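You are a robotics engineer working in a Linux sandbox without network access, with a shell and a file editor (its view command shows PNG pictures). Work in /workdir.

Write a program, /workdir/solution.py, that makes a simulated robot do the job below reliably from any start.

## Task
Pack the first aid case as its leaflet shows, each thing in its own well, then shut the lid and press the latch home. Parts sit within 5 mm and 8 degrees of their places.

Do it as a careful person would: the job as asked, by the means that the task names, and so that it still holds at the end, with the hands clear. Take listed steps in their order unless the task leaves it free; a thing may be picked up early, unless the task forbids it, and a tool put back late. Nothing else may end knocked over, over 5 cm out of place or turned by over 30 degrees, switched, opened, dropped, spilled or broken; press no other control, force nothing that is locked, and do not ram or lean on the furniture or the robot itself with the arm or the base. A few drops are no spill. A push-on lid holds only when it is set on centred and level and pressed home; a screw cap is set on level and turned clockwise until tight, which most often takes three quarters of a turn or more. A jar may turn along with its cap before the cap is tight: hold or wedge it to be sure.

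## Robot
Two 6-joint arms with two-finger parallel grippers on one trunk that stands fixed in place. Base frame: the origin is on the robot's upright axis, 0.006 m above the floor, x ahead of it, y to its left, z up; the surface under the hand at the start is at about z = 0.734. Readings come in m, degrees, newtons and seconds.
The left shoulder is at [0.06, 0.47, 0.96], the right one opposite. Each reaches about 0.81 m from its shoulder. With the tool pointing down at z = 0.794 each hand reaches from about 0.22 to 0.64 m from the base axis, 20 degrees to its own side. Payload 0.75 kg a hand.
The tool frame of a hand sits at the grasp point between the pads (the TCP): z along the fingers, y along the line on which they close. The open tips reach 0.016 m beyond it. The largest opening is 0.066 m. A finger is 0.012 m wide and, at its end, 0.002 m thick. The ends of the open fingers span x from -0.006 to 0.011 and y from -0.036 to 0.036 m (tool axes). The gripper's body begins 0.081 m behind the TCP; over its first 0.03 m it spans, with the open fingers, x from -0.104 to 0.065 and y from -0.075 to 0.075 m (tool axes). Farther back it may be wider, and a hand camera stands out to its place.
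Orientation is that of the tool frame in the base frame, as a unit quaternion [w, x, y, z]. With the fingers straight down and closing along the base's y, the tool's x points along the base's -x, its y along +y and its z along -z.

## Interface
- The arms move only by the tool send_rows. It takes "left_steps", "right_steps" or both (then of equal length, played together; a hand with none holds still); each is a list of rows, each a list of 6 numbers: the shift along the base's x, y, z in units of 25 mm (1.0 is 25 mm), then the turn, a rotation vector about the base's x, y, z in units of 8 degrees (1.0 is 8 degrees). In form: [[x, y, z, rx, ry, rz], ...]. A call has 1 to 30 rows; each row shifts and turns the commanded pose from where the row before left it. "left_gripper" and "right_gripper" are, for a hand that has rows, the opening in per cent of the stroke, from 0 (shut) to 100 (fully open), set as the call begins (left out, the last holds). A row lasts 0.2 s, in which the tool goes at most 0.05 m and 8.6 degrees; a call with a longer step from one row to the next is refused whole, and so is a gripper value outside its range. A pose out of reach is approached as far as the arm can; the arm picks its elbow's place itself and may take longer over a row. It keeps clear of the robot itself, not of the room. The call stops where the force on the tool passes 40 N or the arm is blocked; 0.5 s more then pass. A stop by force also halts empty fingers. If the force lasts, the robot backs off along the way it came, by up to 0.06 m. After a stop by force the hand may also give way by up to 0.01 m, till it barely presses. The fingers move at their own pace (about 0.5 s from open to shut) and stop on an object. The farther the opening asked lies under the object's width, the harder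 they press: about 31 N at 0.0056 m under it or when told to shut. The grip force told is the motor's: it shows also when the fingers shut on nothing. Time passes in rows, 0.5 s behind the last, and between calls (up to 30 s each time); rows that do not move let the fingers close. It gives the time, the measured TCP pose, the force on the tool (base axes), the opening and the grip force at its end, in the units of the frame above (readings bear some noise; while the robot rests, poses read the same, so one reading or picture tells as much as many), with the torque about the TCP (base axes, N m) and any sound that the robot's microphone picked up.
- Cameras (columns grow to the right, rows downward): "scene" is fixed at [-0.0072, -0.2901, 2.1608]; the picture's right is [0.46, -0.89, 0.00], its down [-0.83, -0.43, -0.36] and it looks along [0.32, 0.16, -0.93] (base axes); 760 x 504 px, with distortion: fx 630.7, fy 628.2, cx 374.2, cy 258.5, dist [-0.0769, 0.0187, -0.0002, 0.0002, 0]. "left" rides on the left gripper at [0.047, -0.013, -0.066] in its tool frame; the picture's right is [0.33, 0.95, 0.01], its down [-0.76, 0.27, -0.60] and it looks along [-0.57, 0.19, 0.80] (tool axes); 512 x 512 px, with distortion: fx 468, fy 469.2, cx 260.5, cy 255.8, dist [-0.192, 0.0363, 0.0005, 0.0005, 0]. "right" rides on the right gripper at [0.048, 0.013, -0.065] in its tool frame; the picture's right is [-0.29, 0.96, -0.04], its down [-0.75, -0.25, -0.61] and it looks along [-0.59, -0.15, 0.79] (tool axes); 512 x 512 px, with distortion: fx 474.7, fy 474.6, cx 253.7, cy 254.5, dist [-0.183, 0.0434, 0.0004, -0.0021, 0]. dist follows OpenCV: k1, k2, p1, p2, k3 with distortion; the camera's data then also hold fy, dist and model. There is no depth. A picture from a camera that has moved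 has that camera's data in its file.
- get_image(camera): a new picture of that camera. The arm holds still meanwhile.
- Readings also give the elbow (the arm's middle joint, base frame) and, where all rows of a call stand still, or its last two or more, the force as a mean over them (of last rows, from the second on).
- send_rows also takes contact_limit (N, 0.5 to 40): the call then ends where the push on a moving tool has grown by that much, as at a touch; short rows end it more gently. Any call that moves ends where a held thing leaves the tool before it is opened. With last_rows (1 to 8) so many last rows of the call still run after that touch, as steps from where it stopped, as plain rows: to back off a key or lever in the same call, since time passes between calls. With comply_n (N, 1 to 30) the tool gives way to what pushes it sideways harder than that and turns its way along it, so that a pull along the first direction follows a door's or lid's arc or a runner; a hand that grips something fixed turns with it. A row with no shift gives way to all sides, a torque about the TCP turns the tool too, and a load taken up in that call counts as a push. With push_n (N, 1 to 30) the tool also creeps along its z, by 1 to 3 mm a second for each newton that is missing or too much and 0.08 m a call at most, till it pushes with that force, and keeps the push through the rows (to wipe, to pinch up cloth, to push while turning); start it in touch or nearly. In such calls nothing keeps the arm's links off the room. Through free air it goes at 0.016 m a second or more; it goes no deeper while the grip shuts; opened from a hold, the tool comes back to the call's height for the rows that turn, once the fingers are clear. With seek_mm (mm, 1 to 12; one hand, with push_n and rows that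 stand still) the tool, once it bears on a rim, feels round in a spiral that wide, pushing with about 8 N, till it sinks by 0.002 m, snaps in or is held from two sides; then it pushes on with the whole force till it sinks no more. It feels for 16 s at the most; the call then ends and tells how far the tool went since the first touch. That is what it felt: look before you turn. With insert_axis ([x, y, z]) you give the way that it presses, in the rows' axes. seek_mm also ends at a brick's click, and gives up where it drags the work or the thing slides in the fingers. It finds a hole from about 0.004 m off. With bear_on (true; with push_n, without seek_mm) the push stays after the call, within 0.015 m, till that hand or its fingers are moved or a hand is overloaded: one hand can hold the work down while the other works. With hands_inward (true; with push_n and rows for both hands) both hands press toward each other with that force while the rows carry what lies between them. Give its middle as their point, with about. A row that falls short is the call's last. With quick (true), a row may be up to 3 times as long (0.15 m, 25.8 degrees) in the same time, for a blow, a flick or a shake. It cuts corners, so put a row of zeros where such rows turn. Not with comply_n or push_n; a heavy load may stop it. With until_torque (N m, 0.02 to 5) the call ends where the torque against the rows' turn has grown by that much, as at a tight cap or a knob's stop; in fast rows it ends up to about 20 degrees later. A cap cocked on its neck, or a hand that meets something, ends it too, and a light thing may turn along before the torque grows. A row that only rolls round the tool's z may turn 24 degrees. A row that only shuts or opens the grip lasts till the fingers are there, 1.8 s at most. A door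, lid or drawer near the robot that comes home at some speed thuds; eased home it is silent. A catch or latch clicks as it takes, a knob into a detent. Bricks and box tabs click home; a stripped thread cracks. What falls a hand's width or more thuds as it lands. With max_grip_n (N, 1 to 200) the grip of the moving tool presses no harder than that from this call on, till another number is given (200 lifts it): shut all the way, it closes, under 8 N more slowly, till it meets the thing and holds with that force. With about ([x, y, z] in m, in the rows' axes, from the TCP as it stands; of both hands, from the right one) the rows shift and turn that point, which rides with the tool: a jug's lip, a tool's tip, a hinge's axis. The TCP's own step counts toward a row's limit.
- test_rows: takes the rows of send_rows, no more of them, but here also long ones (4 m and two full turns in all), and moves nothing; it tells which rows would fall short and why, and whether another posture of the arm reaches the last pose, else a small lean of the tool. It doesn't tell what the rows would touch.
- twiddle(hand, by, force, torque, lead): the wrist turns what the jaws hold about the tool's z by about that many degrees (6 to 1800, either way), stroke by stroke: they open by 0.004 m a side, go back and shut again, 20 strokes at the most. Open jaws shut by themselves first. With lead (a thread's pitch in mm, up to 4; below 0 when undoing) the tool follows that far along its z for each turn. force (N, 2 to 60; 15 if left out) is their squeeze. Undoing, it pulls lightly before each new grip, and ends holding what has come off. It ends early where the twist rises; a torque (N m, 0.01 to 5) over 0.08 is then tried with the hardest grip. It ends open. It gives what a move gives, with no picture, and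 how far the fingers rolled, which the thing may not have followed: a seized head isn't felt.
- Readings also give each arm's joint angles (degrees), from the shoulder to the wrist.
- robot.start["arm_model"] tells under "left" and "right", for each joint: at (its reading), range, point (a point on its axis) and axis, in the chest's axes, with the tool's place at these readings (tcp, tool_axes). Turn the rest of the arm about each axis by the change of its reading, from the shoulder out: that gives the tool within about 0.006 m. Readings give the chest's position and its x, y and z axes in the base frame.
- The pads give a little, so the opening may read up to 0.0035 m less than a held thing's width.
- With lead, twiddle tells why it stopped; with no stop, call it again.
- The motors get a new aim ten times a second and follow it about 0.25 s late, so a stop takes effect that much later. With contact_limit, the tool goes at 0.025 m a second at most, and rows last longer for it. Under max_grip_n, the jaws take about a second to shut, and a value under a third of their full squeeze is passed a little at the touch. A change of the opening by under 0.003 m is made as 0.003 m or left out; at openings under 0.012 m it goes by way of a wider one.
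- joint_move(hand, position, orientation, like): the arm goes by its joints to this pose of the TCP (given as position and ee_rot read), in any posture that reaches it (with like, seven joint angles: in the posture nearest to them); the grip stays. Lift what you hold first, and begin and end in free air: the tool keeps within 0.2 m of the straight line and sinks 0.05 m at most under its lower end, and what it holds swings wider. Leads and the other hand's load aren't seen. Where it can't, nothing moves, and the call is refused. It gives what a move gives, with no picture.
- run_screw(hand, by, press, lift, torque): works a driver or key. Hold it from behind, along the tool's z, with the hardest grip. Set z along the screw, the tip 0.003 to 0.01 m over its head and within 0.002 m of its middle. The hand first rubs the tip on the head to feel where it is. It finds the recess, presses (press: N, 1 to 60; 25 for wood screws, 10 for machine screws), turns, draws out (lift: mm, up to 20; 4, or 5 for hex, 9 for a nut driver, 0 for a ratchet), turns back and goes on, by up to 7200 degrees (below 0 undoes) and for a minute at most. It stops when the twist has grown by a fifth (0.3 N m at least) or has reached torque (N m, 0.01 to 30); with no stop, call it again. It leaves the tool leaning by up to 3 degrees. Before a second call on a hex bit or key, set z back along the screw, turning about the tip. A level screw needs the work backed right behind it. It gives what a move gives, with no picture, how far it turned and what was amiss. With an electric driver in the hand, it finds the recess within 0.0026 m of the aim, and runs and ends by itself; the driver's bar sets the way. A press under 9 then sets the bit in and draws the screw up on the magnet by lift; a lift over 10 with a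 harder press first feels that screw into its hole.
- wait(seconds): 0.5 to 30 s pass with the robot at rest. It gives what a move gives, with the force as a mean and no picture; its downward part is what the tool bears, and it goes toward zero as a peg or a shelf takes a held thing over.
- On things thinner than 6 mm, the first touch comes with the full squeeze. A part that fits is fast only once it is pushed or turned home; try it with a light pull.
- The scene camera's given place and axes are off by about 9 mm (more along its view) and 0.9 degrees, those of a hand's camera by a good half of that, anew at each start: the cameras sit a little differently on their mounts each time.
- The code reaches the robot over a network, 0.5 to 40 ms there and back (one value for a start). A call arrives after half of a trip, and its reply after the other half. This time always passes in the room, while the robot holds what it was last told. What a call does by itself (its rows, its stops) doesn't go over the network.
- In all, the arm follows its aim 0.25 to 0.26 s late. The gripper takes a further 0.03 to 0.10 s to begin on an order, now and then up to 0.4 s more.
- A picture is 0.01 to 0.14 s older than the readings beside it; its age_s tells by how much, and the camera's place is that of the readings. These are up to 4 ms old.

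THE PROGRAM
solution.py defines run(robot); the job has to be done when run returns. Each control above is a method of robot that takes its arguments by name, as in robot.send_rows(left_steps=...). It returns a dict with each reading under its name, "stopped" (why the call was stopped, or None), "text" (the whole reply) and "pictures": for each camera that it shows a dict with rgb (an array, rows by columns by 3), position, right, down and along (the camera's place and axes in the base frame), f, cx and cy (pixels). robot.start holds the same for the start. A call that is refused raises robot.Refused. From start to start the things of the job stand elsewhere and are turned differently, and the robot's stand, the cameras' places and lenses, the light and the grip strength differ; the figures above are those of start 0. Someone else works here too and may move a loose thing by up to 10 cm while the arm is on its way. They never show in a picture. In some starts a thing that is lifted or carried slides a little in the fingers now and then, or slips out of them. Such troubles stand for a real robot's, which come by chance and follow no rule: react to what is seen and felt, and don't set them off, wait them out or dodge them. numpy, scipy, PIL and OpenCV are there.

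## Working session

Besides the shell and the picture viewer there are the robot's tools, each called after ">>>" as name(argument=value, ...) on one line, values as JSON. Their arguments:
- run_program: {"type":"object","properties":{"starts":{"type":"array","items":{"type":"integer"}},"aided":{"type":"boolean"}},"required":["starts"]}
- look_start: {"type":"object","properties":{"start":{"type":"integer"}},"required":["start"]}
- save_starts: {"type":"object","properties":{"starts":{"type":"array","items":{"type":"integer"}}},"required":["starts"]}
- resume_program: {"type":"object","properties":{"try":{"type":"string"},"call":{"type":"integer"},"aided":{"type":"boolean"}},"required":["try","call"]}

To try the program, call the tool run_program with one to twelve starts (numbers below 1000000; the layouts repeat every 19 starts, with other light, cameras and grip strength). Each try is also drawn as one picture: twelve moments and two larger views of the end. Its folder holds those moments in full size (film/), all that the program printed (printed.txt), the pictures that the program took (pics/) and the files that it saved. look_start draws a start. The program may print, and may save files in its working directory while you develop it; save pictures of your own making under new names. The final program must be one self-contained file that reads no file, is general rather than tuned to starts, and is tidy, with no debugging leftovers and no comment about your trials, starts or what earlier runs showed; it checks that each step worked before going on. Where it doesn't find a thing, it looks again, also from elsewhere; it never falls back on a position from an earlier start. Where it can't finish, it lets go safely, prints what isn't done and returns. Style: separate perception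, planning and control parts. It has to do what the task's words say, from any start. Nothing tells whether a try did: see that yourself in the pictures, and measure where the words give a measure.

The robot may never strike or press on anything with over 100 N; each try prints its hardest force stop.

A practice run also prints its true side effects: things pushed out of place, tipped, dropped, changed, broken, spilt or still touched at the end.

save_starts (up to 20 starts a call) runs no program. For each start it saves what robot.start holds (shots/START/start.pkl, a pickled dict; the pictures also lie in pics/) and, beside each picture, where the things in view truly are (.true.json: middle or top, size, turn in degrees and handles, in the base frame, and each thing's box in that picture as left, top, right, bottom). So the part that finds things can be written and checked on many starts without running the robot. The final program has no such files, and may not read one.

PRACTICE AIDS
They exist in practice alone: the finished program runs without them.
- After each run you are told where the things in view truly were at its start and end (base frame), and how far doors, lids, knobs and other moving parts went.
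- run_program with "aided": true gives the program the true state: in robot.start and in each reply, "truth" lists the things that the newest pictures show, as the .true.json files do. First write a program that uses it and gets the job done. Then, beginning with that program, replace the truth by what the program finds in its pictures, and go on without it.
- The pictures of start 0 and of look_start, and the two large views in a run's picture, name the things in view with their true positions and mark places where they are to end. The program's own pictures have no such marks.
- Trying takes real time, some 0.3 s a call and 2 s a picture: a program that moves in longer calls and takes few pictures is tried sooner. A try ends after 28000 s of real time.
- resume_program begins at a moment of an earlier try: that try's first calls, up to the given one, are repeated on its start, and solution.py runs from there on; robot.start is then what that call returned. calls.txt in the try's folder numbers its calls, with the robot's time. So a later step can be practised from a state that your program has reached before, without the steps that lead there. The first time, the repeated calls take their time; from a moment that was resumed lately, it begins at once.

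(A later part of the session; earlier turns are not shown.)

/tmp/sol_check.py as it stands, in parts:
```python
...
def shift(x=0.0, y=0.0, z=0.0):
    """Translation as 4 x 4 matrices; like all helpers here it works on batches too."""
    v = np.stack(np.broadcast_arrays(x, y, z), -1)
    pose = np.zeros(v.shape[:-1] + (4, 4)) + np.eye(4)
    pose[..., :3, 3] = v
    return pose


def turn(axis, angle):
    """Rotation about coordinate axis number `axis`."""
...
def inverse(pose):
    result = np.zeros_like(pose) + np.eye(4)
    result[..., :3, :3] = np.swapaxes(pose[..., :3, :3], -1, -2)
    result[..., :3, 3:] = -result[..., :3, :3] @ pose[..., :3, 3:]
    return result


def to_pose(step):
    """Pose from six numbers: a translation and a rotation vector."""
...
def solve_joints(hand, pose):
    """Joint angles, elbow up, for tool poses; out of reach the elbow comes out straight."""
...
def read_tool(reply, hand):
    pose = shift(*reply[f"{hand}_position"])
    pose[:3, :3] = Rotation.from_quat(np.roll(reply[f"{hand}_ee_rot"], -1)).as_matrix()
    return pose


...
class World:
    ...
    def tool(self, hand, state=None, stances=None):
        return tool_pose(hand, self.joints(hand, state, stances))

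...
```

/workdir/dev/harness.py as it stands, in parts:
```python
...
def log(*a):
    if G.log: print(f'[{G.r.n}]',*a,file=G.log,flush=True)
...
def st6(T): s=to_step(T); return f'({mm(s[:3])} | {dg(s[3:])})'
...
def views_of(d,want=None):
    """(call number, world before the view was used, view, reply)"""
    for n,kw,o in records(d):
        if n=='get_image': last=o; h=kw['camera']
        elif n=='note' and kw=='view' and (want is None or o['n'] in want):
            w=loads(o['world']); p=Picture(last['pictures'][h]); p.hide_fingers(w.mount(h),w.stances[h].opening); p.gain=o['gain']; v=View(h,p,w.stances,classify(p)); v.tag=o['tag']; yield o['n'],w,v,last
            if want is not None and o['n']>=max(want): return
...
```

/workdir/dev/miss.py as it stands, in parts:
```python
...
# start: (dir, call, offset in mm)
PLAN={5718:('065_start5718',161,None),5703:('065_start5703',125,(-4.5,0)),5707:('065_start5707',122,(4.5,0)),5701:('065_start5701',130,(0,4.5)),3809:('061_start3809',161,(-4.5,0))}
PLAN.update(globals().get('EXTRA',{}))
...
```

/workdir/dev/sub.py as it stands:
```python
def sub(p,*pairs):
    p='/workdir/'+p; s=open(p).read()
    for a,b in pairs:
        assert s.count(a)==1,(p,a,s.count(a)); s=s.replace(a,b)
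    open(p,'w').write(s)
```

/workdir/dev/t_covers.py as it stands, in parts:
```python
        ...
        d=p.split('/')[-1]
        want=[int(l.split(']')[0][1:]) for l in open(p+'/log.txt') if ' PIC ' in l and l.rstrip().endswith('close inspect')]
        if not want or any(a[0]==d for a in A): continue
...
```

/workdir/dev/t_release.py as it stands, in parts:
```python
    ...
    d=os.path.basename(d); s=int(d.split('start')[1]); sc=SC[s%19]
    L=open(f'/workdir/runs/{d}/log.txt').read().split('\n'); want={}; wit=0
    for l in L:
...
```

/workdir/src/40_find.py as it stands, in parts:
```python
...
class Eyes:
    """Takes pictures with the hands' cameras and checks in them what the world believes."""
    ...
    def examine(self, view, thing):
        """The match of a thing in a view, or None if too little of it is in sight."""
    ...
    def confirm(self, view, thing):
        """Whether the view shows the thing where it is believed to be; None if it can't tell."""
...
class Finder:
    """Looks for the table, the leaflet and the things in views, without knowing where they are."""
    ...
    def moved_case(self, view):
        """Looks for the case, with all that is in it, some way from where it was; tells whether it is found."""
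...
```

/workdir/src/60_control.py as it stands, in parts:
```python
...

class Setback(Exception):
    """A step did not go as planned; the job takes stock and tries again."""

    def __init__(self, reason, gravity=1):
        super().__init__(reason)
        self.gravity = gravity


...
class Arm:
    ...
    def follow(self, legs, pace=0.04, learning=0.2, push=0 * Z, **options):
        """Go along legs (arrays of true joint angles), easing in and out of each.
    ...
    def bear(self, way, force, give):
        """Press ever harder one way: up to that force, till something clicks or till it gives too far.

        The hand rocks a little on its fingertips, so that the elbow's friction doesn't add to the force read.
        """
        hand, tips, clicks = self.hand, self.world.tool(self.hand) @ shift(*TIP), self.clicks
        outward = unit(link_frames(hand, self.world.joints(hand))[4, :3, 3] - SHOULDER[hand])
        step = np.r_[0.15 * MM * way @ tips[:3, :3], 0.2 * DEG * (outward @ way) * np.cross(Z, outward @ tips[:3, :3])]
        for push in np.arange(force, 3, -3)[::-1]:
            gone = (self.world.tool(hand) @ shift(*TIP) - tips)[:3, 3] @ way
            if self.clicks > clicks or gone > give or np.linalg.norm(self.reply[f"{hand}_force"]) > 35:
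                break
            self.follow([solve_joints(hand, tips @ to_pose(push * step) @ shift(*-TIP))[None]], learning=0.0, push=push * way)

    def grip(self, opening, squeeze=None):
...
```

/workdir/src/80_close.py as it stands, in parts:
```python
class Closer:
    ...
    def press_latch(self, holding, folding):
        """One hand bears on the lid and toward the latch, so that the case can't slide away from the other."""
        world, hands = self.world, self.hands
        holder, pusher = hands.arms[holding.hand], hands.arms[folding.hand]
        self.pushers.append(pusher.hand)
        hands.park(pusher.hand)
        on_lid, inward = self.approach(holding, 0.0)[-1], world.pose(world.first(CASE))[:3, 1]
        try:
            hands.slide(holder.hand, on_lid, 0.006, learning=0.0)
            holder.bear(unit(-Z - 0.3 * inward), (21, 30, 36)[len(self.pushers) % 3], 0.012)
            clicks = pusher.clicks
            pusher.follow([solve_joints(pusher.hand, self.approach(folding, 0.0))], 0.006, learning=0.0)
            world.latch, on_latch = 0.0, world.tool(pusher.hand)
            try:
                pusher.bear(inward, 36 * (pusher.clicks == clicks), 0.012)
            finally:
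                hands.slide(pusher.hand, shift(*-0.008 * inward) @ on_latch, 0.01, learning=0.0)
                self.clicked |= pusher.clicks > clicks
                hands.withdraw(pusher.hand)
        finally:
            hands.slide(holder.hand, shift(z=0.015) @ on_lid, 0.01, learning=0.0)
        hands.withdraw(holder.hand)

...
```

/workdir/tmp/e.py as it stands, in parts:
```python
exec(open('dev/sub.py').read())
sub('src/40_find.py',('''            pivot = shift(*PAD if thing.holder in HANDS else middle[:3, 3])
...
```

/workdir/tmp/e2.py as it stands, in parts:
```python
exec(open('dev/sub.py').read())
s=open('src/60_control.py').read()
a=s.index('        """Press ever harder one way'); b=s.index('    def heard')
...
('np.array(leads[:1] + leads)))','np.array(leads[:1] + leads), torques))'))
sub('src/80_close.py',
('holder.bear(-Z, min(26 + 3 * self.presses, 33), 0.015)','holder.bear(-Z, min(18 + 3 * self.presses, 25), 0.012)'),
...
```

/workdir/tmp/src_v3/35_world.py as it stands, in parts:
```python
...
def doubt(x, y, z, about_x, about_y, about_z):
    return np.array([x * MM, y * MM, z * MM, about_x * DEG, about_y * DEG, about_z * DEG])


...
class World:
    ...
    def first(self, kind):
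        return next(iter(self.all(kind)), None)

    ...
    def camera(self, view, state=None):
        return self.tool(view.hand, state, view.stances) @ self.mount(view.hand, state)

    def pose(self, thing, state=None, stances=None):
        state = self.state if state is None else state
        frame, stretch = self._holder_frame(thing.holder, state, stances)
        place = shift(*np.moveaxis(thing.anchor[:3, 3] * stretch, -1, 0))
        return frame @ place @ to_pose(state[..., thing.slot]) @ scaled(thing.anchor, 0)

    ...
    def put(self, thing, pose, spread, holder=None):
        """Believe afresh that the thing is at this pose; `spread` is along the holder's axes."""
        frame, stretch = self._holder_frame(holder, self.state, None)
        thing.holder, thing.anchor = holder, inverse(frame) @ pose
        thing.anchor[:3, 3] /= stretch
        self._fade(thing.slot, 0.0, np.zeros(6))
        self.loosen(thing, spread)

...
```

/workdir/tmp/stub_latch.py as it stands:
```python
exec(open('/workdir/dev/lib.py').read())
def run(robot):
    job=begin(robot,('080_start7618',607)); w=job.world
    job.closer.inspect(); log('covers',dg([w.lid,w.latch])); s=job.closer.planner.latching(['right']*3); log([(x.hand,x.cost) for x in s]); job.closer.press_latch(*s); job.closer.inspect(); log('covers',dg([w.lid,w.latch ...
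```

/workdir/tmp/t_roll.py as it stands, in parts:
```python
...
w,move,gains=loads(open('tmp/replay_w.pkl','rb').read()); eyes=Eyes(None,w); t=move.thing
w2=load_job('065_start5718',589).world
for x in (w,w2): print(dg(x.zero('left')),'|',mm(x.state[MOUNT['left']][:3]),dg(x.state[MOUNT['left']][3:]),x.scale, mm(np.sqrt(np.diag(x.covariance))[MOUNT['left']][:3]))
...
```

>>> resume_program(try="088_start7618", call=629, aided=true)

```text
start 7618: the program ran to its end; ended at 1728 s after 30 calls; force stops 0; side effects: fa lid is still touched; picture: runs/089_start7618/film.png
truly, at the start (base frame, m): first aid case middle [0.466, -0.052, 0.778], turned -89.0 degrees; white dressing carton middle [0.613, -0.419, 0.749], turned -4.0 degrees; purple lozenge carton middle [0.555, 0.37, 0.756], turned 92.0 degrees; yellow plaster carton middle [0.571, 0.299, 0.769], turned -42.0 degrees; small saline bottle middle [0.603, 0.1, 0.789], turned 48.0 degrees; small antiseptic bottle middle [0.606, 0.171, 0.789], turned 26.0 degrees; red balm pot middle [0.395, -0.308, 0.754], turned -22.0 degrees; long crepe bandage middle [0.479, 0.178, 0.746]; long crepe bandage middle [0.294, 0.239, 0.746]; long crepe bandage middle [0.353, 0.167, 0.746]; lift out tray middle [0.474, -0.49, 0.745], turned 120.0 degrees; short crepe bandage middle [0.601, -0.231, 0.744]; plaster tape reel middle [0.28, 0.311, 0.745], turned 113.0 degrees; plaster tape reel middle [0.605, -0.167, 0.745], turned 110.0 degrees; green latch middle [0.616, -0.048, 0.99], turned to 70.0 degrees (shut 0.0, open 80.0); case lid middle [0.602, -0.049, 0.895], turned to 110.0 degrees (shut 0.0, open 110.0)
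truly, at the end (base frame, m): first aid case middle [0.392, -0.054, 0.778], turned -88.0 degrees; white dressing carton middle [0.387, 0.036, 0.754], turned 92.0 degrees; yellow plaster carton middle [0.39, -0.109, 0.774], turned -88.0 degrees; small saline bottle middle [0.43, -0.151, 0.794], turned 67.0 degrees; small antiseptic bottle middle [0.356, -0.155, 0.794], turned 50.0 degrees; red balm pot middle [0.355, -0.021, 0.759], turned -137.0 degrees; long crepe bandage middle [0.44, -0.068, 0.784]; long crepe bandage middle [0.341, -0.071, 0.784]; long crepe bandage middle [0.392, -0.07, 0.784]; lift out tray middle [0.388, 0.014, 0.808], turned -88.0 degrees; short crepe bandage middle [0.388, -0.025, 0.809]; plaster tape reel middle [0.424, 0.033, 0.811], turned -29.0 degrees; plaster tape reel middle [0.352, 0.031, 0.811], turned 26.0 degrees; green case handle middle [0.414, -0.055, 0.87], turned to -0.0 degrees (shut 0.0, open 90.0); green latch middle [0.306, -0.056, 0.823], turned to -0.0 degrees (shut 0.0, open 80.0); case lid middle [0.39, -0.054, 0.855], turned to -0.0 degrees (shut 0.0, open 110.0)
truly, parts that move: green latch turns from 0 (shut) to 80 (open) degrees: 70 at the start, 0 to 78.3 on the way, -0 at the end; case lid turns from 0 (shut) to 110 (open) degrees: 110 at the start, -0 to 110 on the way, -0 at the end; green case handle turns from 0 (shut) to 90 (open) degrees: -0 at the start, -0 to -0 on the way, -0 at the end
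630 [-1.8, -17.8, -7.3] [0.2814, -0.0656, 0.8175] 6.5   
631 [-9.4, 11.5, -3.1] [0.2817, -0.0656, 0.8175] 6.3   
632 [-5.8, -18.0, -7.2] [0.2818, -0.0653, 0.8174] 6.0   
633 [-10.3, -3.8, -7.2] [0.2826, -0.0655, 0.8168] 5.3   
634 [-10.1, -10.7, -7.4] [0.2826, -0.0653, 0.8167] 5.2   
635 [-17.6, -0.1, -5.5] [0.283, -0.0653, 0.8166] 4.7   
636 [-17.4, -13.1, -5.8] [0.283, -0.0653, 0.8166] 4.6   
637 [-21.1, -0.2, -5.7] [0.2831, -0.0652, 0.8165] 4.5   
638 [-22.9, -12.4, -6.8] [0.2831, -0.0652, 0.8165] 4.5   
639 [-22.9, -18.5, -6.5] [0.2831, -0.0649, 0.8163] 4.3   
640 [-23.0, -11.8, -9.0] [0.284, -0.0646, 0.8164] 3.3   
641 [-12.3, -11.7, -2.3] [0.285, -0.0649, 0.8161] 1.9   
641 [0.7, 2.8, 2.1] [0.2837, -0.0661, 0.817] 0.0 CLICK  
641 [0.1, 5.3, 1.1] [0.2822, -0.0668, 0.8166] -0.0   
641 [-1.3, 11.0, 1.5] [0.2781, -0.0669, 0.8167] -0.0
```

```bash
cd /workdir && cat > tmp/e1.py <<'E'
exec(open('dev/sub.py').read())
sub('src/60_control.py',
('''        for push in np.arange(force, 3, -3)[::-1]:
            gone = (self.world.tool(hand) @ shift(*TIP) - tips)[:3, 3] @ way
            if self.clicks > clicks or gone > give or np.linalg.norm(self.reply[f"{hand}_force"]) > 35:
                break
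            self.follow([solve_joints(hand, tips @ to_pose(push * step) @ shift(*-TIP))[None]], learning=0.0, push=push * way)
''','''        push = 3
        for stage in range(6, force + 1, 3):
            if self.clicks > clicks or (self.world.tool(hand) @ shift(*TIP) - tips)[:3, 3] @ way > give:
                break
            lag = np.linalg.norm((self.command - read_tool(self.reply, hand))[:3, 3])
            push += 3 * (lag < MOST_LAG and np.linalg.norm(self.reply[f"{hand}_force"]) < MOST_FORCE)
            self.follow([solve_joints(hand, tips @ to_pose(stage * step) @ shift(*-TIP))[None]], learning=0.0, push=push * way)
'''),
('''

class Setback(''','''MOST_LAG, MOST_FORCE = 0.068, 34  # m behind its aim and N: a little more, and the robot stops the arm


class Setback('''))
sub('src/80_close.py',("pusher.bear(inward, 36 * ","pusher.bear(inward, 51 * "))
E
python3 tmp/e1.py; sed -n 1,12p src/60_control.py; cp tmp/stub_latch.py solution.py; cat src/70_job.py
```

```text
# ==================================================================================================
# Control
# ==================================================================================================

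FRICTION = np.array([0.15, 0.48, 0.3, 0.14, 0.17, 0.18]) * DEG  # how far an unloaded joint trails
DRAG = np.array([0, 0.066, 0.015, 0.03, 0.06, 0]) * DEG  # how much farther for each N m of weight
SAG = np.array([0.33, 0.145, 0.08, 0.56, 0.27, 0]) * DEG  # how far it yields for each N m
MOST_LAG, MOST_FORCE = 0.068, 34  # m behind its aim and N: a little more, and the robot stops the arm


class Setback(Exception):
    """A step did not go as planned; the job takes stock and tries again."""
PARKED = np.array([14, -20, 85, 0, 110, 0]) * DEG
ON_TABLE, NUDGED = doubt(4, 4, 0.4, 0.3, 0.3, 6), doubt(6, 6, 0.5, 0.2, 0.2, 2)
ASKEW, TUMBLED = doubt(4, 4, 5, 5, 5, 5), doubt(5, 5, 5, 10, 10, 10)
IN_GRIP, CANTED, SLIPPED = doubt(1.5, 0.6, 1.5, 2, 3, 2), doubt(2, 1, 2, 3, 5, 3), doubt(5, 0.5, 5, 1.5, 8, 1.5)


class Hands:
    """Moves the two arms about and looks at things with them."""

    def __init__(self, robot, world, motion, eyes):
        self.world, self.motion, self.eyes = world, motion, eyes
        self.arms = {}
        for hand in HANDS:
            self.arms[hand] = Arm(robot, world, hand, self.arms)

    def grip(self, hand, opening, squeeze=None):
        return self.arms[hand].grip(opening, squeeze)

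    def slide(self, hand, tool, pace=0.02, **options):
        self.arms[hand].follow([self.motion.line(hand, self.world.tool(hand), tool)], pace, **options)

    def settle(self, hand, tool, within):
        """Go to a pose and correct what the joints' friction leaves over."""
        side, overshot = np.zeros(3), False
        for attempt in range(5):
            miss = self.world.tool(hand)[:3, 3] - tool[:3, 3]
            if np.linalg.norm(miss * [1, 1, 0.4]) < within:
                break
            if miss @ side > 8 * MM or (attempt and np.linalg.norm(miss[:2]) > 8 * MM):
                raise Setback("something is in the hand's way")
            overshot = overshot or miss @ side < -3.5 * MM
            side = Z if overshot else unit(miss)
            if overshot:  # it would swing to and fro, so from now on it comes from above
                self.slide(hand, shift(z=max(miss[2], 7 * MM)) @ tool, 0.01, learning=0.0)
            self.slide(hand, tool, 0.01, learning=0.9 if overshot else 0.6)

    def go(self, hand, q):
        route = self.motion.route(hand, q)
        if route is None:
            raise Setback("no free way for the arm")
        self.arms[hand].follow([via[None] for via in route])

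    def way_out(self, hand, tool, without=(), least=0.03, grazes=(1,)):
        body, obstacles = Body.now(self.world, hand), Obstacles.around(self.world, without)
        for graze in grazes:
            if (pose := self.motion.way_out(body, obstacles, tool, least, graze * MM)) is not None:
                return pose
        raise Setback("no room for the hand")

    def back_off(self, hand, tool, without=()):
        return shift(*self.motion.back_off(Body.now(self.world, hand), Obstacles.around(self.world, without), tool))

    def withdraw(self, hand, without=()):
        self.slide(hand, self.way_out(hand, self.world.tool(hand), without, 0.02, (1, 3, 8, 20, 100)), 0.012)

    def park(self, hand):
        if travel(self.world.joints(hand), PARKED * MIRROR[hand]) > 0.05:
            self.go(hand, PARKED * MIRROR[hand])

    def rise(self, hand, height=0.16):
        """Go straight up as far as there is room, to pass over whatever may stand near, and park."""
        world = self.world
        tools = shift(z=np.arange(0, world.table + height - world.tool(hand)[2, 3], 0.01)) @ world.tool(hand)
        q = solve_joints(hand, tools)
        gap = Obstacles.around(world, arm=other_hand(hand)).clearance(Body.now(world, hand), q)
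        clear = (gap >= np.minimum(gap[:1], 0.01)) & np.isfinite(self.motion.strain(hand, q)) & (travel(q, q[:1]) < 0.35)
        if clear[:3].sum() == 3:
            self.slide(hand, tools[np.logical_and.accumulate(clear)][-1])
        self.park(hand)

    def look_at(self, hand, points, distance, least=0.0, **preferences):
        """A view of the points from a good place, or None if the hand can get to none."""
        if not self.world.load(hand) and self.world.stances[hand].opening < STROKE - 4 * MM:
            self.grip(hand, STROKE)
        for q, share in self.motion.viewpoints(hand, points, distance, **preferences)[:5]:
            if share > least and self.motion.route(hand, q):
                self.go(hand, q)
                return self.eyes.take(hand)
        return None

    def look_with_either(self, hand, points, distance, **preferences):
        """A view by this hand or, failing that, by the other."""
        for seer in (hand, other_hand(hand)):
            self.park(other_hand(seer))
            if view := self.look_at(seer, points, distance, **preferences):
                return view
        return None


class Survey:
    """Finds out where everything is, and how the arms err."""

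    def __init__(self, world, hands, eyes, finder):
        self.world, self.hands, self.eyes, self.finder = world, hands, eyes, finder

    def take_stock(self):
        """Find whatever has not been found yet or has gone astray."""
        world = self.world
        views = [] if world.leaflet else self.begin()
        for thing in [thing for thing in world.things if thing.astray]:
            for hand in HANDS:
                self.hands.rise(hand)
            (self.find_case_again if thing.kind is CASE else self.find_again)(thing)
        self.search(views)
        world.unknown = 0.0

    def begin(self):
        """Find the case, the table and the leaflet; gives the views taken on the way."""
        world, views = self.world, []
        world.things = []
        for hand in HANDS:
            self.hands.rise(hand, 0.42)
        area = np.mgrid[0.27:0.8:0.035, -0.78:0.6:0.035, 0:1].reshape(3, -1).T + (world.table + 0.015) * Z
        for y, hand in itertools.product((0, -0.2, 0.2, -0.4, 0.4), HANDS):
            self.hands.park(other_hand(hand))
            patch = area[np.linalg.norm(area[:, :2] - area[:, :2].mean(0) - (0, y), axis=1) < 0.25]
            if view := self.hands.look_at(hand, patch, 0.45, effort=0.05):
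                views.append(view)
                if self.finder.things([CASE], [view], doubt(10, 10, 0.3, 0.1, 0.1, 5)):
                    break
        else:
            raise Setback("the case is nowhere to be seen", 10)
        world.loosen(world.first(CASE), doubt(40, 40, 0, 0, 0, 6))
        self.eyes.confirm(view, world.first(CASE))
        for hand in (view.hand, other_hand(view.hand)):
            views += self.calibrate(hand)
        list(self.sweep(area, views, 0.45, 8))
        self.finder.desk(views)
        self.finder.leaflet(views)
        world.unknown = 0.125
        return views

    def calibrate(self, hand):
        """Look at the case with the wrist turned in many ways."""
        case, views, good = self.world.first(CASE), [], 0
        for roll in (0, 70, 140, -70, -140, -30, 30, 100, -100):
            near = np.array([45, 0, 70, 0, 90, roll]) * DEG * MIRROR[hand]
            view = self.hands.look_at(hand, self.world.points(case), 0.38, near=near, effort=1.0)
            if view:
                views.append(view)
                good += bool(self.eyes.confirm(view, case))
            if good == 5:
                break
        self.hands.park(hand)
        return views

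    def sweep(self, area, views, distance, most):
        """Adds views, and yields them, till nearly all free points of the area are seen twice."""
        world = self.world
        if world.first(CASE):
            local = carry(scaled(inverse(world.within(CASE, np.eye(4))), 1), area)
            area = area[(block_distance(local - CASE_BULK.middle, CASE_BULK.blocks[0, 3:]) > 0.01) | (local[:, 2] > 0.04)]
        seen = sum((self.eyes.in_sight(view, area) for view in views), np.zeros(len(area)))
        for _ in range(most):
            wanted = np.vstack([area[seen < 2], area[seen < 1]])
            if len(wanted) < 0.03 * len(area) + 1:
                break
            left = wanted[:, 1] > -0.03
            hand = HANDS[int(left.mean() < 0.5)]
            self.hands.park(other_hand(hand))
            view = self.hands.look_at(hand, wanted[left == (hand == "left")], distance, effort=0.05)
            if view:
                views.append(view)
                seen += self.eyes.in_sight(view, area)
                yield view

    def search(self, views):
        """Find all that is missing on the table, and make sure of each thing by a closer look."""
        world = self.world
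        area = carry(shift(z=world.table + 0.015) @ world.desk, np.mgrid[-0.33:0.25:0.03, -0.58:0.59:0.03, 0:1].reshape(3, -1).T)
        area, case = area[world.over_desk(area)], world.pose(world.first(CASE))
        behind_lid = carry(case, np.mgrid[-0.12:0.13:0.03, 0.13:0.21:0.035, 0.01:0.06:0.04].reshape(3, -1).T)
        for distance in (0.42, 0.38, 0.33, 0.28):
            if world.missing():
                views = views or [*self.sweep(area, [], distance, 10), *self.look_around(behind_lid, 0.3)]
                self.make_sure(self.finder.things(world.missing(), views, ON_TABLE))
                views.clear()
            if world.missing() and distance < 0.35:
                self.find_fallen(case[:3, 3])
        if world.missing():
            raise Setback("not found: " + ", ".join(kind.name for kind in world.missing()), 7)

    def look_around(self, points, distance):
        """Yields views of the points from four different sides."""
        places = []
        for hand in sorted(2 * HANDS):
            self.hands.park(other_hand(hand))
            if view := self.hands.look_at(hand, points, distance, unlike=places):
                places.append(self.world.camera(view)[:3, 3])
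                yield view

    def find_case_again(self, case):
        self.world.unknown = 0.3
        if not any(map(self.finder.moved_case, self.look_around(self.world.points(case), 0.45))):
            raise Setback("the case is nowhere to be seen", 10)
        case.astray, self.world.unknown = False, 0.125

    def find_again(self, thing):
        """Look for a thing around where it was; if that fails, it counts as missing."""
        world, kind = self.world, thing.kind
        place, contents = world.pose(thing)[:3, 3] * [1, 1, 0], world.contents(thing)
        world.things = [other for other in world.things if other is not thing and other not in contents]
        around = np.mgrid[-0.12:0.13:0.03, -0.12:0.13:0.03, 0:1].reshape(3, -1).T
        around = around[np.linalg.norm(around, axis=1) < 0.135] + place + (world.table + 0.015) * Z
        world.unknown = 0.125
        self.make_sure(map(self.study, self.finder.things([kind], list(self.sweep(around, [], 0.32, 4)), ON_TABLE)))
        if kind in world.missing():
            self.find_fallen(place)
        for other in contents:
            other.holder = world.first(kind) if other.holder is thing else other.holder
        world.things += contents * bool(world.first(kind))

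    def find_fallen(self, place):
        """Look near a place for missing things that lie in or on others."""
        world, case = self.world, self.world.first(CASE)
        points = np.mgrid[-0.09:0.1:0.03, -0.09:0.1:0.03, 0:1].reshape(3, -1).T + (*place[:2], world.table + 0.08)
        views = []
        for view in self.look_around(points, 0.28):
            self.eyes.confirm(view, case)
            views.append(view)
        self.make_sure(map(self.study, self.finder.things(world.missing(), views, TUMBLED, place)))
        for thing, seat in itertools.product(world.things, SEATS):
            if seat.kind is thing.kind and not thing.seat and seat.takes(world.pose(thing), world.seat_pose(seat)):
                world.put(thing, world.pose(thing), doubt(*seat.play), world.first(seat.holder))
                thing.seat = seat

    def study(self, thing):
        """A thing that has fallen may lean on others: see from all sides whether such a pose fits clearly better."""
        world = self.world
        if views := list(self.look_around(world.points(thing), 0.25)):
            believed = inverse(world.frame(None)) @ world.pose(thing)
            mark, pose = self.eyes.best_fit(views, thing, believed, TUMBLED)
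            if mark > max(1.18 * self.eyes.suppose(views, thing, believed, ON_TABLE)[0], 0.35):
                world.put(thing, world.frame(None) @ pose, TUMBLED / 3)
        return thing

    def make_sure(self, things):
        world, waiting = self.world, sorted(things, key=lambda thing: self.world.pose(thing)[1, 3])
        doubted = []
        while waiting:
            first = waiting[0]
            place = world.pose(first)[:3, 3]
            group = [thing for thing in waiting
                     if np.linalg.norm(world.pose(thing)[:3, 3] - place) < 0.15 and first not in doubted]
            hand = HANDS[int(place[1] < 0)]
            self.hands.park(other_hand(hand))
            view = self.hands.look_at(hand, np.vstack([world.points(thing, most=20) for thing in group + [first]]), 0.26)
            if view:
                self.eyes.confirm(view, world.first(CASE))
                for thing in [thing for thing in waiting if self.eyes.certain(view, thing)]:
                    waiting.remove(thing)
                    if thing.kind.prints and not self.read_print(thing, view) and thing.kind is WHITE_CARTON:
                        world.things.remove(thing)
            if first in waiting and first in doubted:
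                waiting.remove(first)
                world.things.remove(first)
            doubted.append(first)

    def read_print(self, thing, view):
        """Find by its print which way up a carton is, as its outline doesn't show that; tells whether any print shows."""
        world, twins = self.world, thing.kind.lookalikes
        marks = 0.05 * (world.pose(thing) @ twins)[:, 2, 2]
        for view in itertools.chain([view], self.look_around(world.points(thing), 0.22)):
            if (match := self.eyes.examine(view, thing)) and match.score > 0.3:
                marks += [self.eyes.legibility(view, thing, match.pose @ twin) for twin in twins]
            if np.diff(np.sort(marks))[-1] > 0.25:
                break
        twin = twins[marks.argmax()]
        heights = np.abs([thing.anchor[2, :3], (thing.anchor @ twin)[2, :3]]) @ thing.kind.shape.half
        thing.anchor = shift(z=heights[1] - heights[0]) @ thing.anchor @ twin
        return marks.max() > 0.2


class Packer:
    """Carries out single moves of things."""

    def __init__(self, world, hands, eyes, planner):
        self.world, self.hands, self.eyes, self.planner = world, hands, eyes, planner
        self.widths = dict.fromkeys(HANDS, 0.0)  # of what each hand gripped last
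< truncated lines 292-309 >
...               near=solve_joints(hand, planned @ move.grip), effort=1.0, slant=(0, 60))
        if view and self.review(view, thing) is False:
            raise lost(thing)
        obstacles = Obstacles.around(world, [thing, *move.nudged] if move.width > 0.01 else [])
        plays = np.array([12] if move.nudged else [24, 18, 12]) * MM
        plays = plays if np.allclose(move.grip, move.held) else np.array([STROKE])
        hands.grip(hand, hands.motion.opening(hand, obstacles, world.pose(thing) @ move.grip, move.width + plays))
        back = hands.back_off(hand, world.pose(thing) @ move.grip, move.nudged)
        hands.go(hand, solve_joints(hand, hands.way_out(hand, back @ world.pose(thing) @ move.grip, move.nudged, 0.02)))
        hands.slide(hand, back @ world.pose(thing) @ move.grip, 0.012, learning=0.7)
        if self.review(self.eyes.take(hand), thing) is False:
            raise lost(thing)
        tool = world.pose(thing) @ move.grip
        tips = [carry(tool, finger_points(side, world.stances[hand].opening, [16])) for side in (-1, 1)]
        hands.settle(hand, shift(z=max(world.table + 3 * MM - np.array(tips)[..., 2].min(), 0)) @ tool, within)
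        self.widths[hand] = move.width

    def seize(self, move, squeeze):
        self.straddle(move)
        kind = move.thing.kind
        width = self.hands.grip(move.hand, move.width - kind.pinch, squeeze)
        self.widths[move.hand] = max(width, move.width)
        if not max(move.width - (27 if kind.soft else 20) * MM, MM) < width < move.width + 8 * MM:
            raise Setback(f"the grip on the {kind.name} failed")

    def centre(self, move, thing):
        """Pinch a thing lightly in its well and shift it to the middle."""
        hands, hand = self.hands, move.hand
        self.straddle(move, 0.6 * MM)
        middle = self.world.pose(thing.holder) @ move.held
        hands.grip(hand, move.width - 4 * MM, thing.kind.squeeze)
        try:
            hands.settle(hand, middle, 0.9 * MM)
        finally:
            hands.grip(hand, move.width)  # any wider, and the fingers could wedge in the well
            hands.slide(hand, shift(z=8 * MM) @ middle, 0.006, learning=0.0)
        hands.grip(hand, STROKE)
        hands.withdraw(hand)
        self.world.put(thing, self.world.seat_pose(move.goal), doubt(*move.goal.play), thing.holder)
        self.verify(move)

    def pick(self, move):
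        world, hand, thing = self.world, move.hand, move.thing
        thing.tried += (world.pose(thing) @ move.grip,)
        self.seize(move, thing.kind.squeeze)
        slip = to_step(inverse(world.tool(hand)) @ world.pose(thing) @ move.held) * [1, 0, 1, 0, 1, 0]
        world.put(thing, world.tool(hand) @ to_pose(slip) @ inverse(move.held), IN_GRIP * (1 + thing.kind.soft), hand)
        thing.seat, thing.tried = None, ()

    def slide_case(self, move):
        world, hands, hand, case = self.world, self.hands, move.hand, move.thing
        self.seize(move, 15.0 if move.width > WEDGED else CASE.squeeze)  # a hard grip aslant would tip it
        grip, before = inverse(world.pose(case)) @ world.tool(hand), world.pose(case)
        try:
            hands.slide(hand, shift(z=-MM) @ move.goal @ shift(z=(before - move.goal)[2, 3]) @ grip, 0.008, learning=0.0)
        finally:
            hands.grip(hand, move.width + PICK_PLAY)
            step = to_step(inverse(before) @ world.tool(hand) @ inverse(grip)) * [1, 1, 0, 0, 0, 1]
            world.put(case, before @ to_pose(step), doubt(7, 7, 0.3, 0.1, 0.1, 7))
        hands.slide(hand, hands.back_off(hand, world.tool(hand)) @ world.tool(hand), 0.012)
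        hands.withdraw(hand)

    def canted(self, view, thing):
        """Whether a view suggests that a held thing has turned in the jaws; if so, its pose is doubted."""
        suspect = not thing.kind.soft and self.eyes.has_moved(view, thing, CANTED)
        self.world.loosen(thing, suspect * CANTED)
        return suspect

    def inspect_load(self, hand):
        """Measure with the hand's own camera how the held thing sits in the fingers."""
        world, arm, thing = self.world, self.hands.arms[hand], self.world.load(hand)
        view = self.eyes.take(hand)
        world.loosen(thing, doubt(0.7, 0.2, 0.7, 0.4, 1.5, 0.4))
        canted = self.canted(view, thing)
        if seen := self.review(view, thing):
            world.loosen(thing, (canted or thing.kind is TRAY) * CANTED / 2)
        else:
            world.loosen(thing, SLIPPED)
            if seen := self.eyes.confirm(view, thing):
                world.loosen(thing, SLIPPED)
        if not seen and thing.kind.dented:  # pinched too lightly for the jaws to tell whether it is still there
            arm.grip(0.0, thing.kind.squeeze)
            if arm.holds():
                world.squeezed.add(thing.kind)
        if not arm.holds() or not (seen or arm.presses()):
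            world.put(thing, world.pose(thing), ON_TABLE)
            raise lost(thing)

    def witness(self, hand, seat, enough):
        """Let the other hand look at the held thing from the side, till its foot's place is known well enough."""
        world, thing, holder = self.world, self.world.load(hand), self.world.first(seat.holder)
        foot = np.r_[inverse(world.pose(thing))[:3, 2] * -seat.kind.rests[seat.rest][2, 3], 1]
        world.loosen(thing, thing.kind.soft * doubt(1, 1, 1, 2, 2, 1))
        for _ in range(1 + 2 * thing.kind.soft):
            spread = world.uncertainty(
                lambda state: (inverse(world.pose(holder, state)) @ world.pose(thing, state) @ foot)[:, :2])
            sizes, axes = np.linalg.eigh(spread)
            if np.sqrt(sizes[1]) < enough:
                break
            points = np.vstack([world.points(thing, most=50), world.points(world.first(CASE), most=15)])
            arc = np.arange(0, 181, 30)[:, None] * DEG
            blind = points.mean(0) + np.cos(arc) * (world.pose(holder)[:3, :2] @ axes[:, 1]) + np.sin(arc) * Z
            view = self.hands.look_at(other_hand(hand), points, 0.22, 0.1, slant=(25, 80), rises=(-0.05, 0.0, 0.05),
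                                      effort=0.05, unlike=blind)
            if view:
                self.canted(view, thing)
                if self.review(view, thing) is False:
                    world.loosen(thing, 2 * IN_GRIP)
                    self.eyes.confirm(view, thing)

    def measure_load(self, hand, seat):
        """Tells how far the held thing turns out to have shifted in the fingers."""
        thing = self.world.load(hand)
        before = self.world.in_hand(thing)
        self.inspect_load(hand)
        if seat and thing.kind.prints:  # the holding hand sees a carton's sides too flatly to be sure how it leans
            self.world.loosen(thing, doubt(0, 0.5, 0, 2.5, 0, 2))
            self.witness(hand, seat, 0.0)
        elif seat:
            self.witness(hand, seat, 2.5 * MM)
        return offset(thing.kind, before, self.world.in_hand(thing))

    def place(self, move):
        world, hands, hand, thing, goal = self.world, self.hands, move.hand, move.thing, move.goal
        seat = goal if isinstance(goal, Seat) else None

        def holder():
            return world.holder_pose(seat) if seat else shift(z=world.table)

        def aim(lift):
            return shift(z=lift) @ holder() @ target @ inverse(world.in_hand(thing))

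        hands.withdraw(hand, move.nudged)
        self.inspect_load(hand)
        for attempt in range(5):
            pose = self.planner.placing(thing, move.width, goal)
            if pose is None:
                raise Setback(f"the {thing.kind.name} sits badly in the fingers")
            target, lift = inverse(holder()) @ pose, 0.012
            if seat:
                bottom = world.points(thing, world.seat_pose(seat))[:, 2].min()
                lift = max(bottom + seat.depth * MM * world.scale - world.points(thing, pose)[:, 2].min() + 0.006, 0.0)
            hands.park(other_hand(hand))
            hands.go(hand, solve_joints(hand, hands.way_out(hand, aim(lift), least=0.02)))
            if self.measure_load(hand, seat) > 3 * MM and attempt < 2:
                continue
            hands.park(other_hand(hand))
            entry = world.tool(hand)[:3, 3] - aim(lift)[:3, 3]
            for part in (0.8, 0.3, 0.0)[int(np.linalg.norm(entry) < 0.05):]:
                hands.slide(hand, shift(*part * entry * [part, part, 1]) @ aim(lift), 0.012, learning=0.7)
            if seat:
                self.inspect_load(hand)
                self.witness(hand, seat, (0.45 + 0.2 * seat.play[0]) * MM)
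            if hands.motion.reaches(hand, np.array([aim(lift), aim(0.0)])):
                hands.settle(hand, aim(lift), (0.8 if seat else 5) * MM)
                if self.lower(hand, aim, lift, holder()[:3, 0] * (seat.sidestep * MM if seat else 0)):
                    break
                hands.slide(hand, aim(lift), 0.01)
            hands.park(other_hand(hand))
            hands.withdraw(hand)
        else:
            raise Setback(f"the {thing.kind.name} won't go in")
        self.let_go(move, seat)

    def lower(self, hand, aim, lift, sidestep):
        """Lower the held thing by stages; tells whether it went all the way."""
        height = (lift - 0.02 + 2 * np.linalg.norm(sidestep)) * (lift > 0.028)
        self.hands.slide(hand, aim(height), 0.006, learning=0.0)
        self.inspect_load(hand)
        if self.world.tool(hand)[2, 3] - aim(height)[2, 3] > max(0.4 * (lift - height), 5 * MM):
            return False
        if sidestep.any():
            self.hands.slide(hand, shift(*sidestep) @ aim(height), 0.006, learning=0.0)
        if height:
            self.hands.slide(hand, shift(*sidestep / 2) @ aim(0.0), 0.008, learning=0.0)
        return not height or self.world.tool(hand)[2, 3] - aim(0.0)[2, 3] < 7 * MM

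    def let_go(self, move, seat):
        world, hands, hand, thing = self.world, self.hands, move.hand, move.thing
        pose = world.pose(thing)
        obstacles, openings = Obstacles.around(world), move.width + thing.kind.release + np.array([11, 7, 3, 0]) * MM
        opening = hands.grip(hand, hands.motion.opening(hand, obstacles, world.tool(hand), openings))
        ideal = (world.seat_pose(seat) if seat else move.goal) @ thing.kind.symmetry
        ideal = ideal[np.argmin(np.linalg.norm(ideal - pose, axis=(1, 2)))]
        world.put(thing, ideal, doubt(2.5, 2.5, 2.5, 3, 3, 3) if seat else ON_TABLE, seat and world.first(seat.holder))
        if opening < move.width + 3 * MM:
            hands.slide(hand, shift(z=0.01) @ world.tool(hand), 0.006, learning=0.0)
            hands.grip(hand, hands.motion.opening(hand, obstacles, world.tool(hand), openings + 4 * MM))
        hands.park(other_hand(hand))
        hands.slide(hand, hands.back_off(hand, world.tool(hand)) @ world.tool(hand), 0.012)
        hands.withdraw(hand)

    def verify(self, move):
        thing = move.thing
        for _ in range(2):
            view = self.hands.look_with_either(move.hand, self.world.points(thing), 0.15 + 1.5 * thing.kind.shape.reach)
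            if view and self.review(view, thing):
                return
        raise lost(thing)

    def verify_seat(self, hand, thing, seat):
        """Weigh, in one view or more, whether the thing sits in its seat or askew."""
        world, views = self.world, []
        ideal, thing.seat = scaled(seat.pose, world.scale), None
        for _ in range(3):
            view = self.hands.look_with_either(hand, world.points(thing), 0.14 + 1.5 * thing.kind.shape.reach, slant=(10, 45),
                                               unlike=[world.camera(view)[:3, 3] for view in views])
            if not view:
                break
            views.append(view)
            related = self.review(view, thing.holder) or len(views) > 1
            seated, _ = self.eyes.suppose(views, thing, ideal, doubt(*seat.play))
            free, pose = self.eyes.suppose(views, thing, ideal, ASKEW)
            rival = self.eyes.best_fit(views, thing, shift(z=7 * MM) @ ideal, ASKEW)
            allowance = 0.8 if seat.takes(pose, ideal) or len(views) > 1 else 1
            if related and seated > max(seat.proof, allowance * free, 0.72 * rival[0]):
                world.put(thing, world.seat_pose(seat), doubt(*seat.play), thing.holder)
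                self.eyes.confirm(view, thing)
                thing.seat = seat
                return
        if not views:
            raise lost(thing)
        free, pose = rival if rival[0] > 1.15 * free else (free, pose)
        close = seat.takes(pose, ideal)
        if free < (0.8 * seat.proof if close else 0.35):
            raise lost(thing)
        world.put(thing, world.holder_pose(seat) @ pose, doubt(1, 1, 1, 1, 1, 1), thing.holder)
        if not close:
            raise Setback(f"the {thing.kind.name} sits askew")
        thing.seat = seat

    def free(self, hand):
        """After a setback: put down what the hand holds, and bring it out into the open."""
        world, hands, thing = self.world, self.hands, self.world.load(hand)
        width = self.widths[hand]
        if thing:
            self.inspect_load(hand)
            for rests in (thing.kind.rests[:1], thing.kind.rests):
                spots = self.planner.spots(thing, Obstacles.around(world), rests)
                goal = self.planner.placing(thing, width, spots) if len(spots) else None
                if goal is not None:
                    move = Move(thing, hand, None, None, width, goal, 0.0)
                    self.place(move)
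                    return self.verify(move)
            raise Setback(f"there is no place to put the {thing.kind.name} down")
        astray = [thing for thing in world.things if thing.astray and thing.kind is not CASE]
        obstacles = Obstacles.around(world, astray)
        if hands.arms[hand].gripped is not None:
            hands.grip(hand, hands.motion.opening(hand, obstacles, world.tool(hand), width + np.array([16, 12, 8]) * MM))
        if obstacles.clearance(Body.now(world, hand), world.joints(hand)[None])[0] < 0.015:
            hands.withdraw(hand, astray)

    def abandon(self, hand):
        """The last resort: lower the held thing till it touches something, and let go of it there."""
        world, hands, thing, above = self.world, self.hands, self.world.load(hand), self.world.tool(hand)
        with suppress(Setback):
            hands.slide(hand, shift(z=world.table - world.points(thing)[:, 2].min()) @ above,
                        0.005, learning=0.0, contact_limit=20)
        hands.grip(hand, self.widths[hand] + 16 * MM)
        world.put(thing, world.pose(thing), TUMBLED)
        hands.slide(hand, above)

    def carry_out(self, move):
        if move.thing.kind is CASE:
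            self.slide_case(move)
        else:
            self.pick(move)
            self.place(move)
        if isinstance(move.goal, Seat):
            self.verify_seat(move.hand, move.thing, move.goal)
        else:
            self.verify(move)
```

>>> resume_program(try="080_start7618", call=607)

```text
start 7618: the program ran to its end; ended at 1751 s after 45 calls; force stops 0; side effects: none; picture: runs/090_start7618/film.png
truly, at the start (base frame, m): first aid case middle [0.466, -0.052, 0.778], turned -89.0 degrees; white dressing carton middle [0.613, -0.419, 0.749], turned -4.0 degrees; purple lozenge carton middle [0.555, 0.37, 0.756], turned 92.0 degrees; yellow plaster carton middle [0.571, 0.299, 0.769], turned -42.0 degrees; small saline bottle middle [0.603, 0.1, 0.789], turned 48.0 degrees; small antiseptic bottle middle [0.606, 0.171, 0.789], turned 26.0 degrees; red balm pot middle [0.395, -0.308, 0.754], turned -22.0 degrees; long crepe bandage middle [0.479, 0.178, 0.746]; long crepe bandage middle [0.294, 0.239, 0.746]; long crepe bandage middle [0.353, 0.167, 0.746]; lift out tray middle [0.474, -0.49, 0.745], turned 120.0 degrees; short crepe bandage middle [0.601, -0.231, 0.744]; plaster tape reel middle [0.28, 0.311, 0.745], turned 113.0 degrees; plaster tape reel middle [0.605, -0.167, 0.745], turned 110.0 degrees; green latch middle [0.616, -0.048, 0.99], turned to 70.0 degrees (shut 0.0, open 80.0); case lid middle [0.602, -0.049, 0.895], turned to 110.0 degrees (shut 0.0, open 110.0)
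truly, at the end (base frame, m): first aid case middle [0.392, -0.054, 0.778], turned -88.0 degrees; white dressing carton middle [0.387, 0.036, 0.754], turned 92.0 degrees; purple lozenge carton middle [0.419, -0.019, 0.761], turned 92.0 degrees; yellow plaster carton middle [0.39, -0.108, 0.774], turned -88.0 degrees; small saline bottle middle [0.43, -0.151, 0.794], turned 68.0 degrees; small antiseptic bottle middle [0.356, -0.155, 0.794], turned 51.0 degrees; red balm pot middle [0.355, -0.021, 0.759], turned -136.0 degrees; long crepe bandage middle [0.439, -0.068, 0.784]; long crepe bandage middle [0.34, -0.071, 0.784]; long crepe bandage middle [0.391, -0.07, 0.784]; lift out tray middle [0.388, 0.014, 0.808], turned -88.0 degrees; short crepe bandage middle [0.388, -0.024, 0.809]; plaster tape reel middle [0.424, 0.033, 0.811], turned -29.0 degrees; plaster tape reel middle [0.351, 0.032, 0.811], turned 26.0 degrees; green latch middle [0.306, -0.056, 0.823], turned to -0.0 degrees (shut 0.0, open 80.0); case lid middle [0.389, -0.054, 0.855], turned to -0.0 degrees (shut 0.0, open 110.0)
truly, parts that move: green latch turns from 0 (shut) to 80 (open) degrees: 70 at the start, -0 to 78.3 on the way, -0 at the end; case lid turns from 0 (shut) to 110 (open) degrees: 110 at the start, -0 to 110 on the way, -0 at the end; green case handle turns from 0 (shut) to 90 (open) degrees: -0 at the start, -0 to -0 on the way, -0 at the end
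652
```

```bash
cd /workdir && grep "l bear" runs/090_start7618/log.txt | cut -c1-100; cat > tmp/t2.py <<'E'
exec(open('/workdir/dev/lib.py').read())
rng=np.random.default_rng(1)
for d in ('065_start5700','065_start5701','065_start5702','065_start5703','065_start5706','065_start5707','065_start5718'):
    ks=[int(l.split(']')[0][1:]) for l in open(f'runs/{d}/log.txt') if 'close inspect' in l][1:]
    for n,w,v,o in views_of(d,ks):
        E=Eyes(None,w); F=Finder(w,E); c=w.first(CASE); m=E.examine(v,c); E.confirm(v,c); P=w.pose(c)
        w.put(c,P@shift(*rng.uniform(-.03,.03,2))@turn(2,rng.uniform(-.3,.3)),doubt(1,1,.3,.1,.1,1))
        r=F.moved_case(v); print(d,n,round(m.score,2),round(m.colour,2),r,st6(inverse(P)@w.pose(c)),round(np.linalg.norm((w.camera(v)-P)[:3,3]),2))
E
python3 tmp/t2.py; sed -n '/    def looks/,/    def zero/p;/    def covers/,/    def add/p' src/35_world.py
```

```text
[630]  move l bear by 0.9 0.1 -0.0 miss 0.9 -0.5 2.0 | 0.1 0.1 0.2 F [ -2. -16.  -5.] w 0.0  
[631]  move l bear by -0.5 0.6 -2.0 miss 1.0 -1.1 2.2 | -0.4 0.1 0.3 F [-7. -7. -2.] w 0.0  
[632]  move l bear by -0.6 1.2 -2.2 miss 0.3 -0.8 1.3 | -0.2 0.1 0.3 F [-11.   3.   3.] w 0.0  
[633]  move l bear by 0.1 0.8 -1.3 miss 0.1 0.3 0.3 | 0.1 0.2 -0.1 F [-12. -14.  -2.] w 0.0  
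[634]  move l bear by 0.3 -0.2 -0.3 miss 1.2 2.5 -2.4 | -0.0 0.6 0.4 F [-16.  -2.   0.] w 0.0  
[635]  move l bear by -0.7 -2.5 2.4 miss 0.9 2.6 -2.5 | 0.3 0.9 0.6 F [-20.  13.  -6.] w 0.0  
[636]  move l bear by -0.5 -2.6 2.5 miss 0.6 2.8 -2.7 | 0.4 0.9 0.7 F [-17. -12.  -8.] w 0.0  
[637]  move l bear by -0.1 -2.8 2.7 miss 0.7 2.7 -3.2 | 0.3 0.6 0.6 F [-19. -13.  -7.] w 0.0  
[638]  move l bear by -0.2 -2.6 3.2 miss 0.2 2.7 -3.2 | 0.4 0.5 0.8 F [-22. -13. -10.] w 0.0  
[639]  move l bear by 0.2 -2.7 3.2 miss -0.1 2.8 -3.2 | 0.8 0.5 0.2 F [-23. -13.  -7.] w 0.0  
[640]  move l bear by 0.6 -2.7 3.1 miss -0.3 2.8 -3.2 | 1.0 0.4 0.2 F [-22. -17.  -8.] w 0.0  
[641]  move l bear by 0.8 -2.7 3.2 miss -0.6 2.8 -3.3 | 1.0 0.2 0.3 F [-23. -18.  -7.] w 0.0  
[642]  move l bear by 1.1 -2.7 3.3 miss -0.4 2.8 -3.4 | 0.9 0.1 0.4 F [-24. -16.  -7.] w 0.0  
[643]  move l bearCLICK by 0.8 -2.7 3.4 miss 0.0 2.9 -3.4 | 0.9 0.1 0.5 F [-24. -15.  -8.] w 0.0  
065_start5700 804 0.38 0.62 False (0.7 27.0 0.0 | 0.0 0.0 -12.2) 0.3
065_start5700 835 0.6 0.96 False (26.9 -11.3 0.0 | 0.0 0.0 -2.6) 0.36
065_start5701 622 0.39 0.62 False (19.7 -5.4 0.0 | 0.0 0.0 1.7) 0.32
065_start5701 657 0.57 0.87 False (-28.3 15.2 0.0 | 0.0 -0.0 1.3) 0.32
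065_start5702 715 0.48 0.52 False (-10.2 17.3 0.0 | 0.0 -0.0 -6.8) 0.32
065_start5702 747 0.58 0.9 True (-0.0 0.2 0.0 | 0.0 0.0 0.0) 0.36
065_start5702 784 0.62 0.98 False (-17.8 -14.3 0.0 | 0.0 0.0 8.6) 0.29
065_start5703 598 0.48 0.66 False (-13.2 -0.9 0.0 | -0.0 0.0 16.5) 0.35
065_start5703 628 0.68 1.0 False (27.7 13.5 -0.0 | 0.0 0.0 1.4) 0.32
065_start5706 680 0.43 0.69 False (-13.4 -20.4 0.0 | -0.0 0.0 16.2) 0.34
065_start5706 711 0.53 0.85 True (0.1 0.0 -0.1 | 0.0 0.0 0.0) 0.3
065_start5707 560 0.61 0.67 True (0.0 0.2 -0.1 | 0.1 -0.0 -0.2) 0.35
065_start5707 588 0.72 0.89 True (-0.0 0.1 -0.1 | 0.1 0.0 -0.0) 0.33
065_start5718 623 0.44 0.59 False (-26.3 8.5 0.0 | -0.0 0.0 12.1) 0.32
065_start5718 656 0.79 0.98 False (5.6 -14.4 0.0 | -0.0 -0.0 11.7) 0.34
    def looks(self, kind):
        return kind.dented if kind in self.squeezed else kind.shape

    def zero(self, hand):
    def covers(self):
        """Shape and pose of the lid and of the latch."""
        if not self.first(CASE):
            return []
        return [(LID, self.within(CASE, lid_pose(self.lid))), (LATCH.shape, self.within(CASE, latch_pose(self.lid, self.latch)))]

    def over_desk(self, points):
        """Whether points lie over the table, and not behind the leaflet."""
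        inside = np.all(np.abs(carry(inverse(self.desk), points)[:, :2]) < DESK, 1)
        if self.leaflet:
            local = carry(inverse(self.leaflet[1]), points)
            inside &= (local[:, 2] > 5 * MM) | (np.abs(local[:, 1]) > self.leaflet[0].half[1])
        return inside

    def solids(self, camera, without=(), stances=None):
        """All that can hide a thing from a camera, as shapes with poses in it, in model units."""
        stances = stances or self.stances
        placed = [(thing.kind.shape, self.pose(thing, None, stances)) for thing in self.things if thing not in without]
        placed += [(hand_shape(stances[hand].opening, self.scale), self.tool(hand, None, stances)) for hand in HANDS]
        placed += [] if self.first(LATCH) else self.covers()[1:]
        return [(shape, scaled(inverse(camera) @ pose, 1 / self.scale)) for shape, pose in placed]

    def add(self, kind, pose, spread, holder=None):
```

```bash
cd /workdir && sed -n '/^def fit_edges/,$p;/^def match/,$p' src/30_edges.py | head -90; sed -n '/    def match/,$p' src/35_world.py; grep -n "^def \|^class " src/30_edges.py
```

```text
    def match(self, view, thing):
        """Fit the thing's model to the picture, within what is believed of its pose."""
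        believed = self.seen_from(view, thing)
        slope = self._linearise(view, thing, believed, self.state)[1]
        spread = np.linalg.cholesky(slope @ self.covariance @ slope.T + model_doubt(thing, believed))
        camera = self.camera(view)
        return fit_pose(view.picture, self.looks(thing.kind), believed, spread,
                        self.solids(camera, [thing], view.stances), camera[2, :3])

    def absorb(self, view, thing, match):
        """Correct the state by a match."""
        damping = np.linalg.inv(np.eye(6) + match.normal @ model_doubt(thing, match.about))
        normal, pull, state = damping @ match.normal, damping @ match.pull, self.state
        for _ in range(3):
            step, slope = self._linearise(view, thing, match.about, state)
            lever = self.covariance @ slope.T
            gain = lever @ np.linalg.inv(np.eye(6) + normal @ slope @ lever)
            state = self.state + gain @ (pull - normal @ (step + slope @ (self.state - state)))
        shrink = gain @ normal @ lever.T
        self.state, self.covariance = state, self.covariance - (shrink + shrink.T) / 2


def model_doubt(thing, pose):
    """How far a fit at this pose in a camera may err.

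    A carton with its rounded edges or a squeezed roll seems nearer or farther than it is,
    and a roll seen end on hardly tells how it leans.
    """
    covariance, eye = np.diag(doubt(0.25, 0.25, 0.25, 0.08, 0.08, 0.08) ** 2), inverse(pose)[:3, 3]
    if thing.kind.prints and thing.holder in HANDS:
        covariance[:3, :3] += 0.08 ** 2 * (eye @ eye) * np.outer(eye, eye)
    if thing.kind.soft and thing.holder in HANDS:
        for error in (np.r_[0.05 * eye, 0, 0, 0], np.r_[0, 0, 0, 8 * DEG * np.cross(Z, unit(eye))]):
            covariance += np.outer(error, error)
        covariance += np.diag(doubt(6, 6, 0, 8, 8, 0) ** 2) * np.exp(-(np.hypot(*eye[:2]) / 0.024) ** 2)
    return covariance


6:def chroma(rgb):
12:def tint_distance(seen, wanted):
20:class Picture:
77:def trace(solids, rays, up):
93:class EdgeMatch:
187:def thin_out(items, most):
191:def fit_pose(picture, shape, believed, spread, others, up):
```

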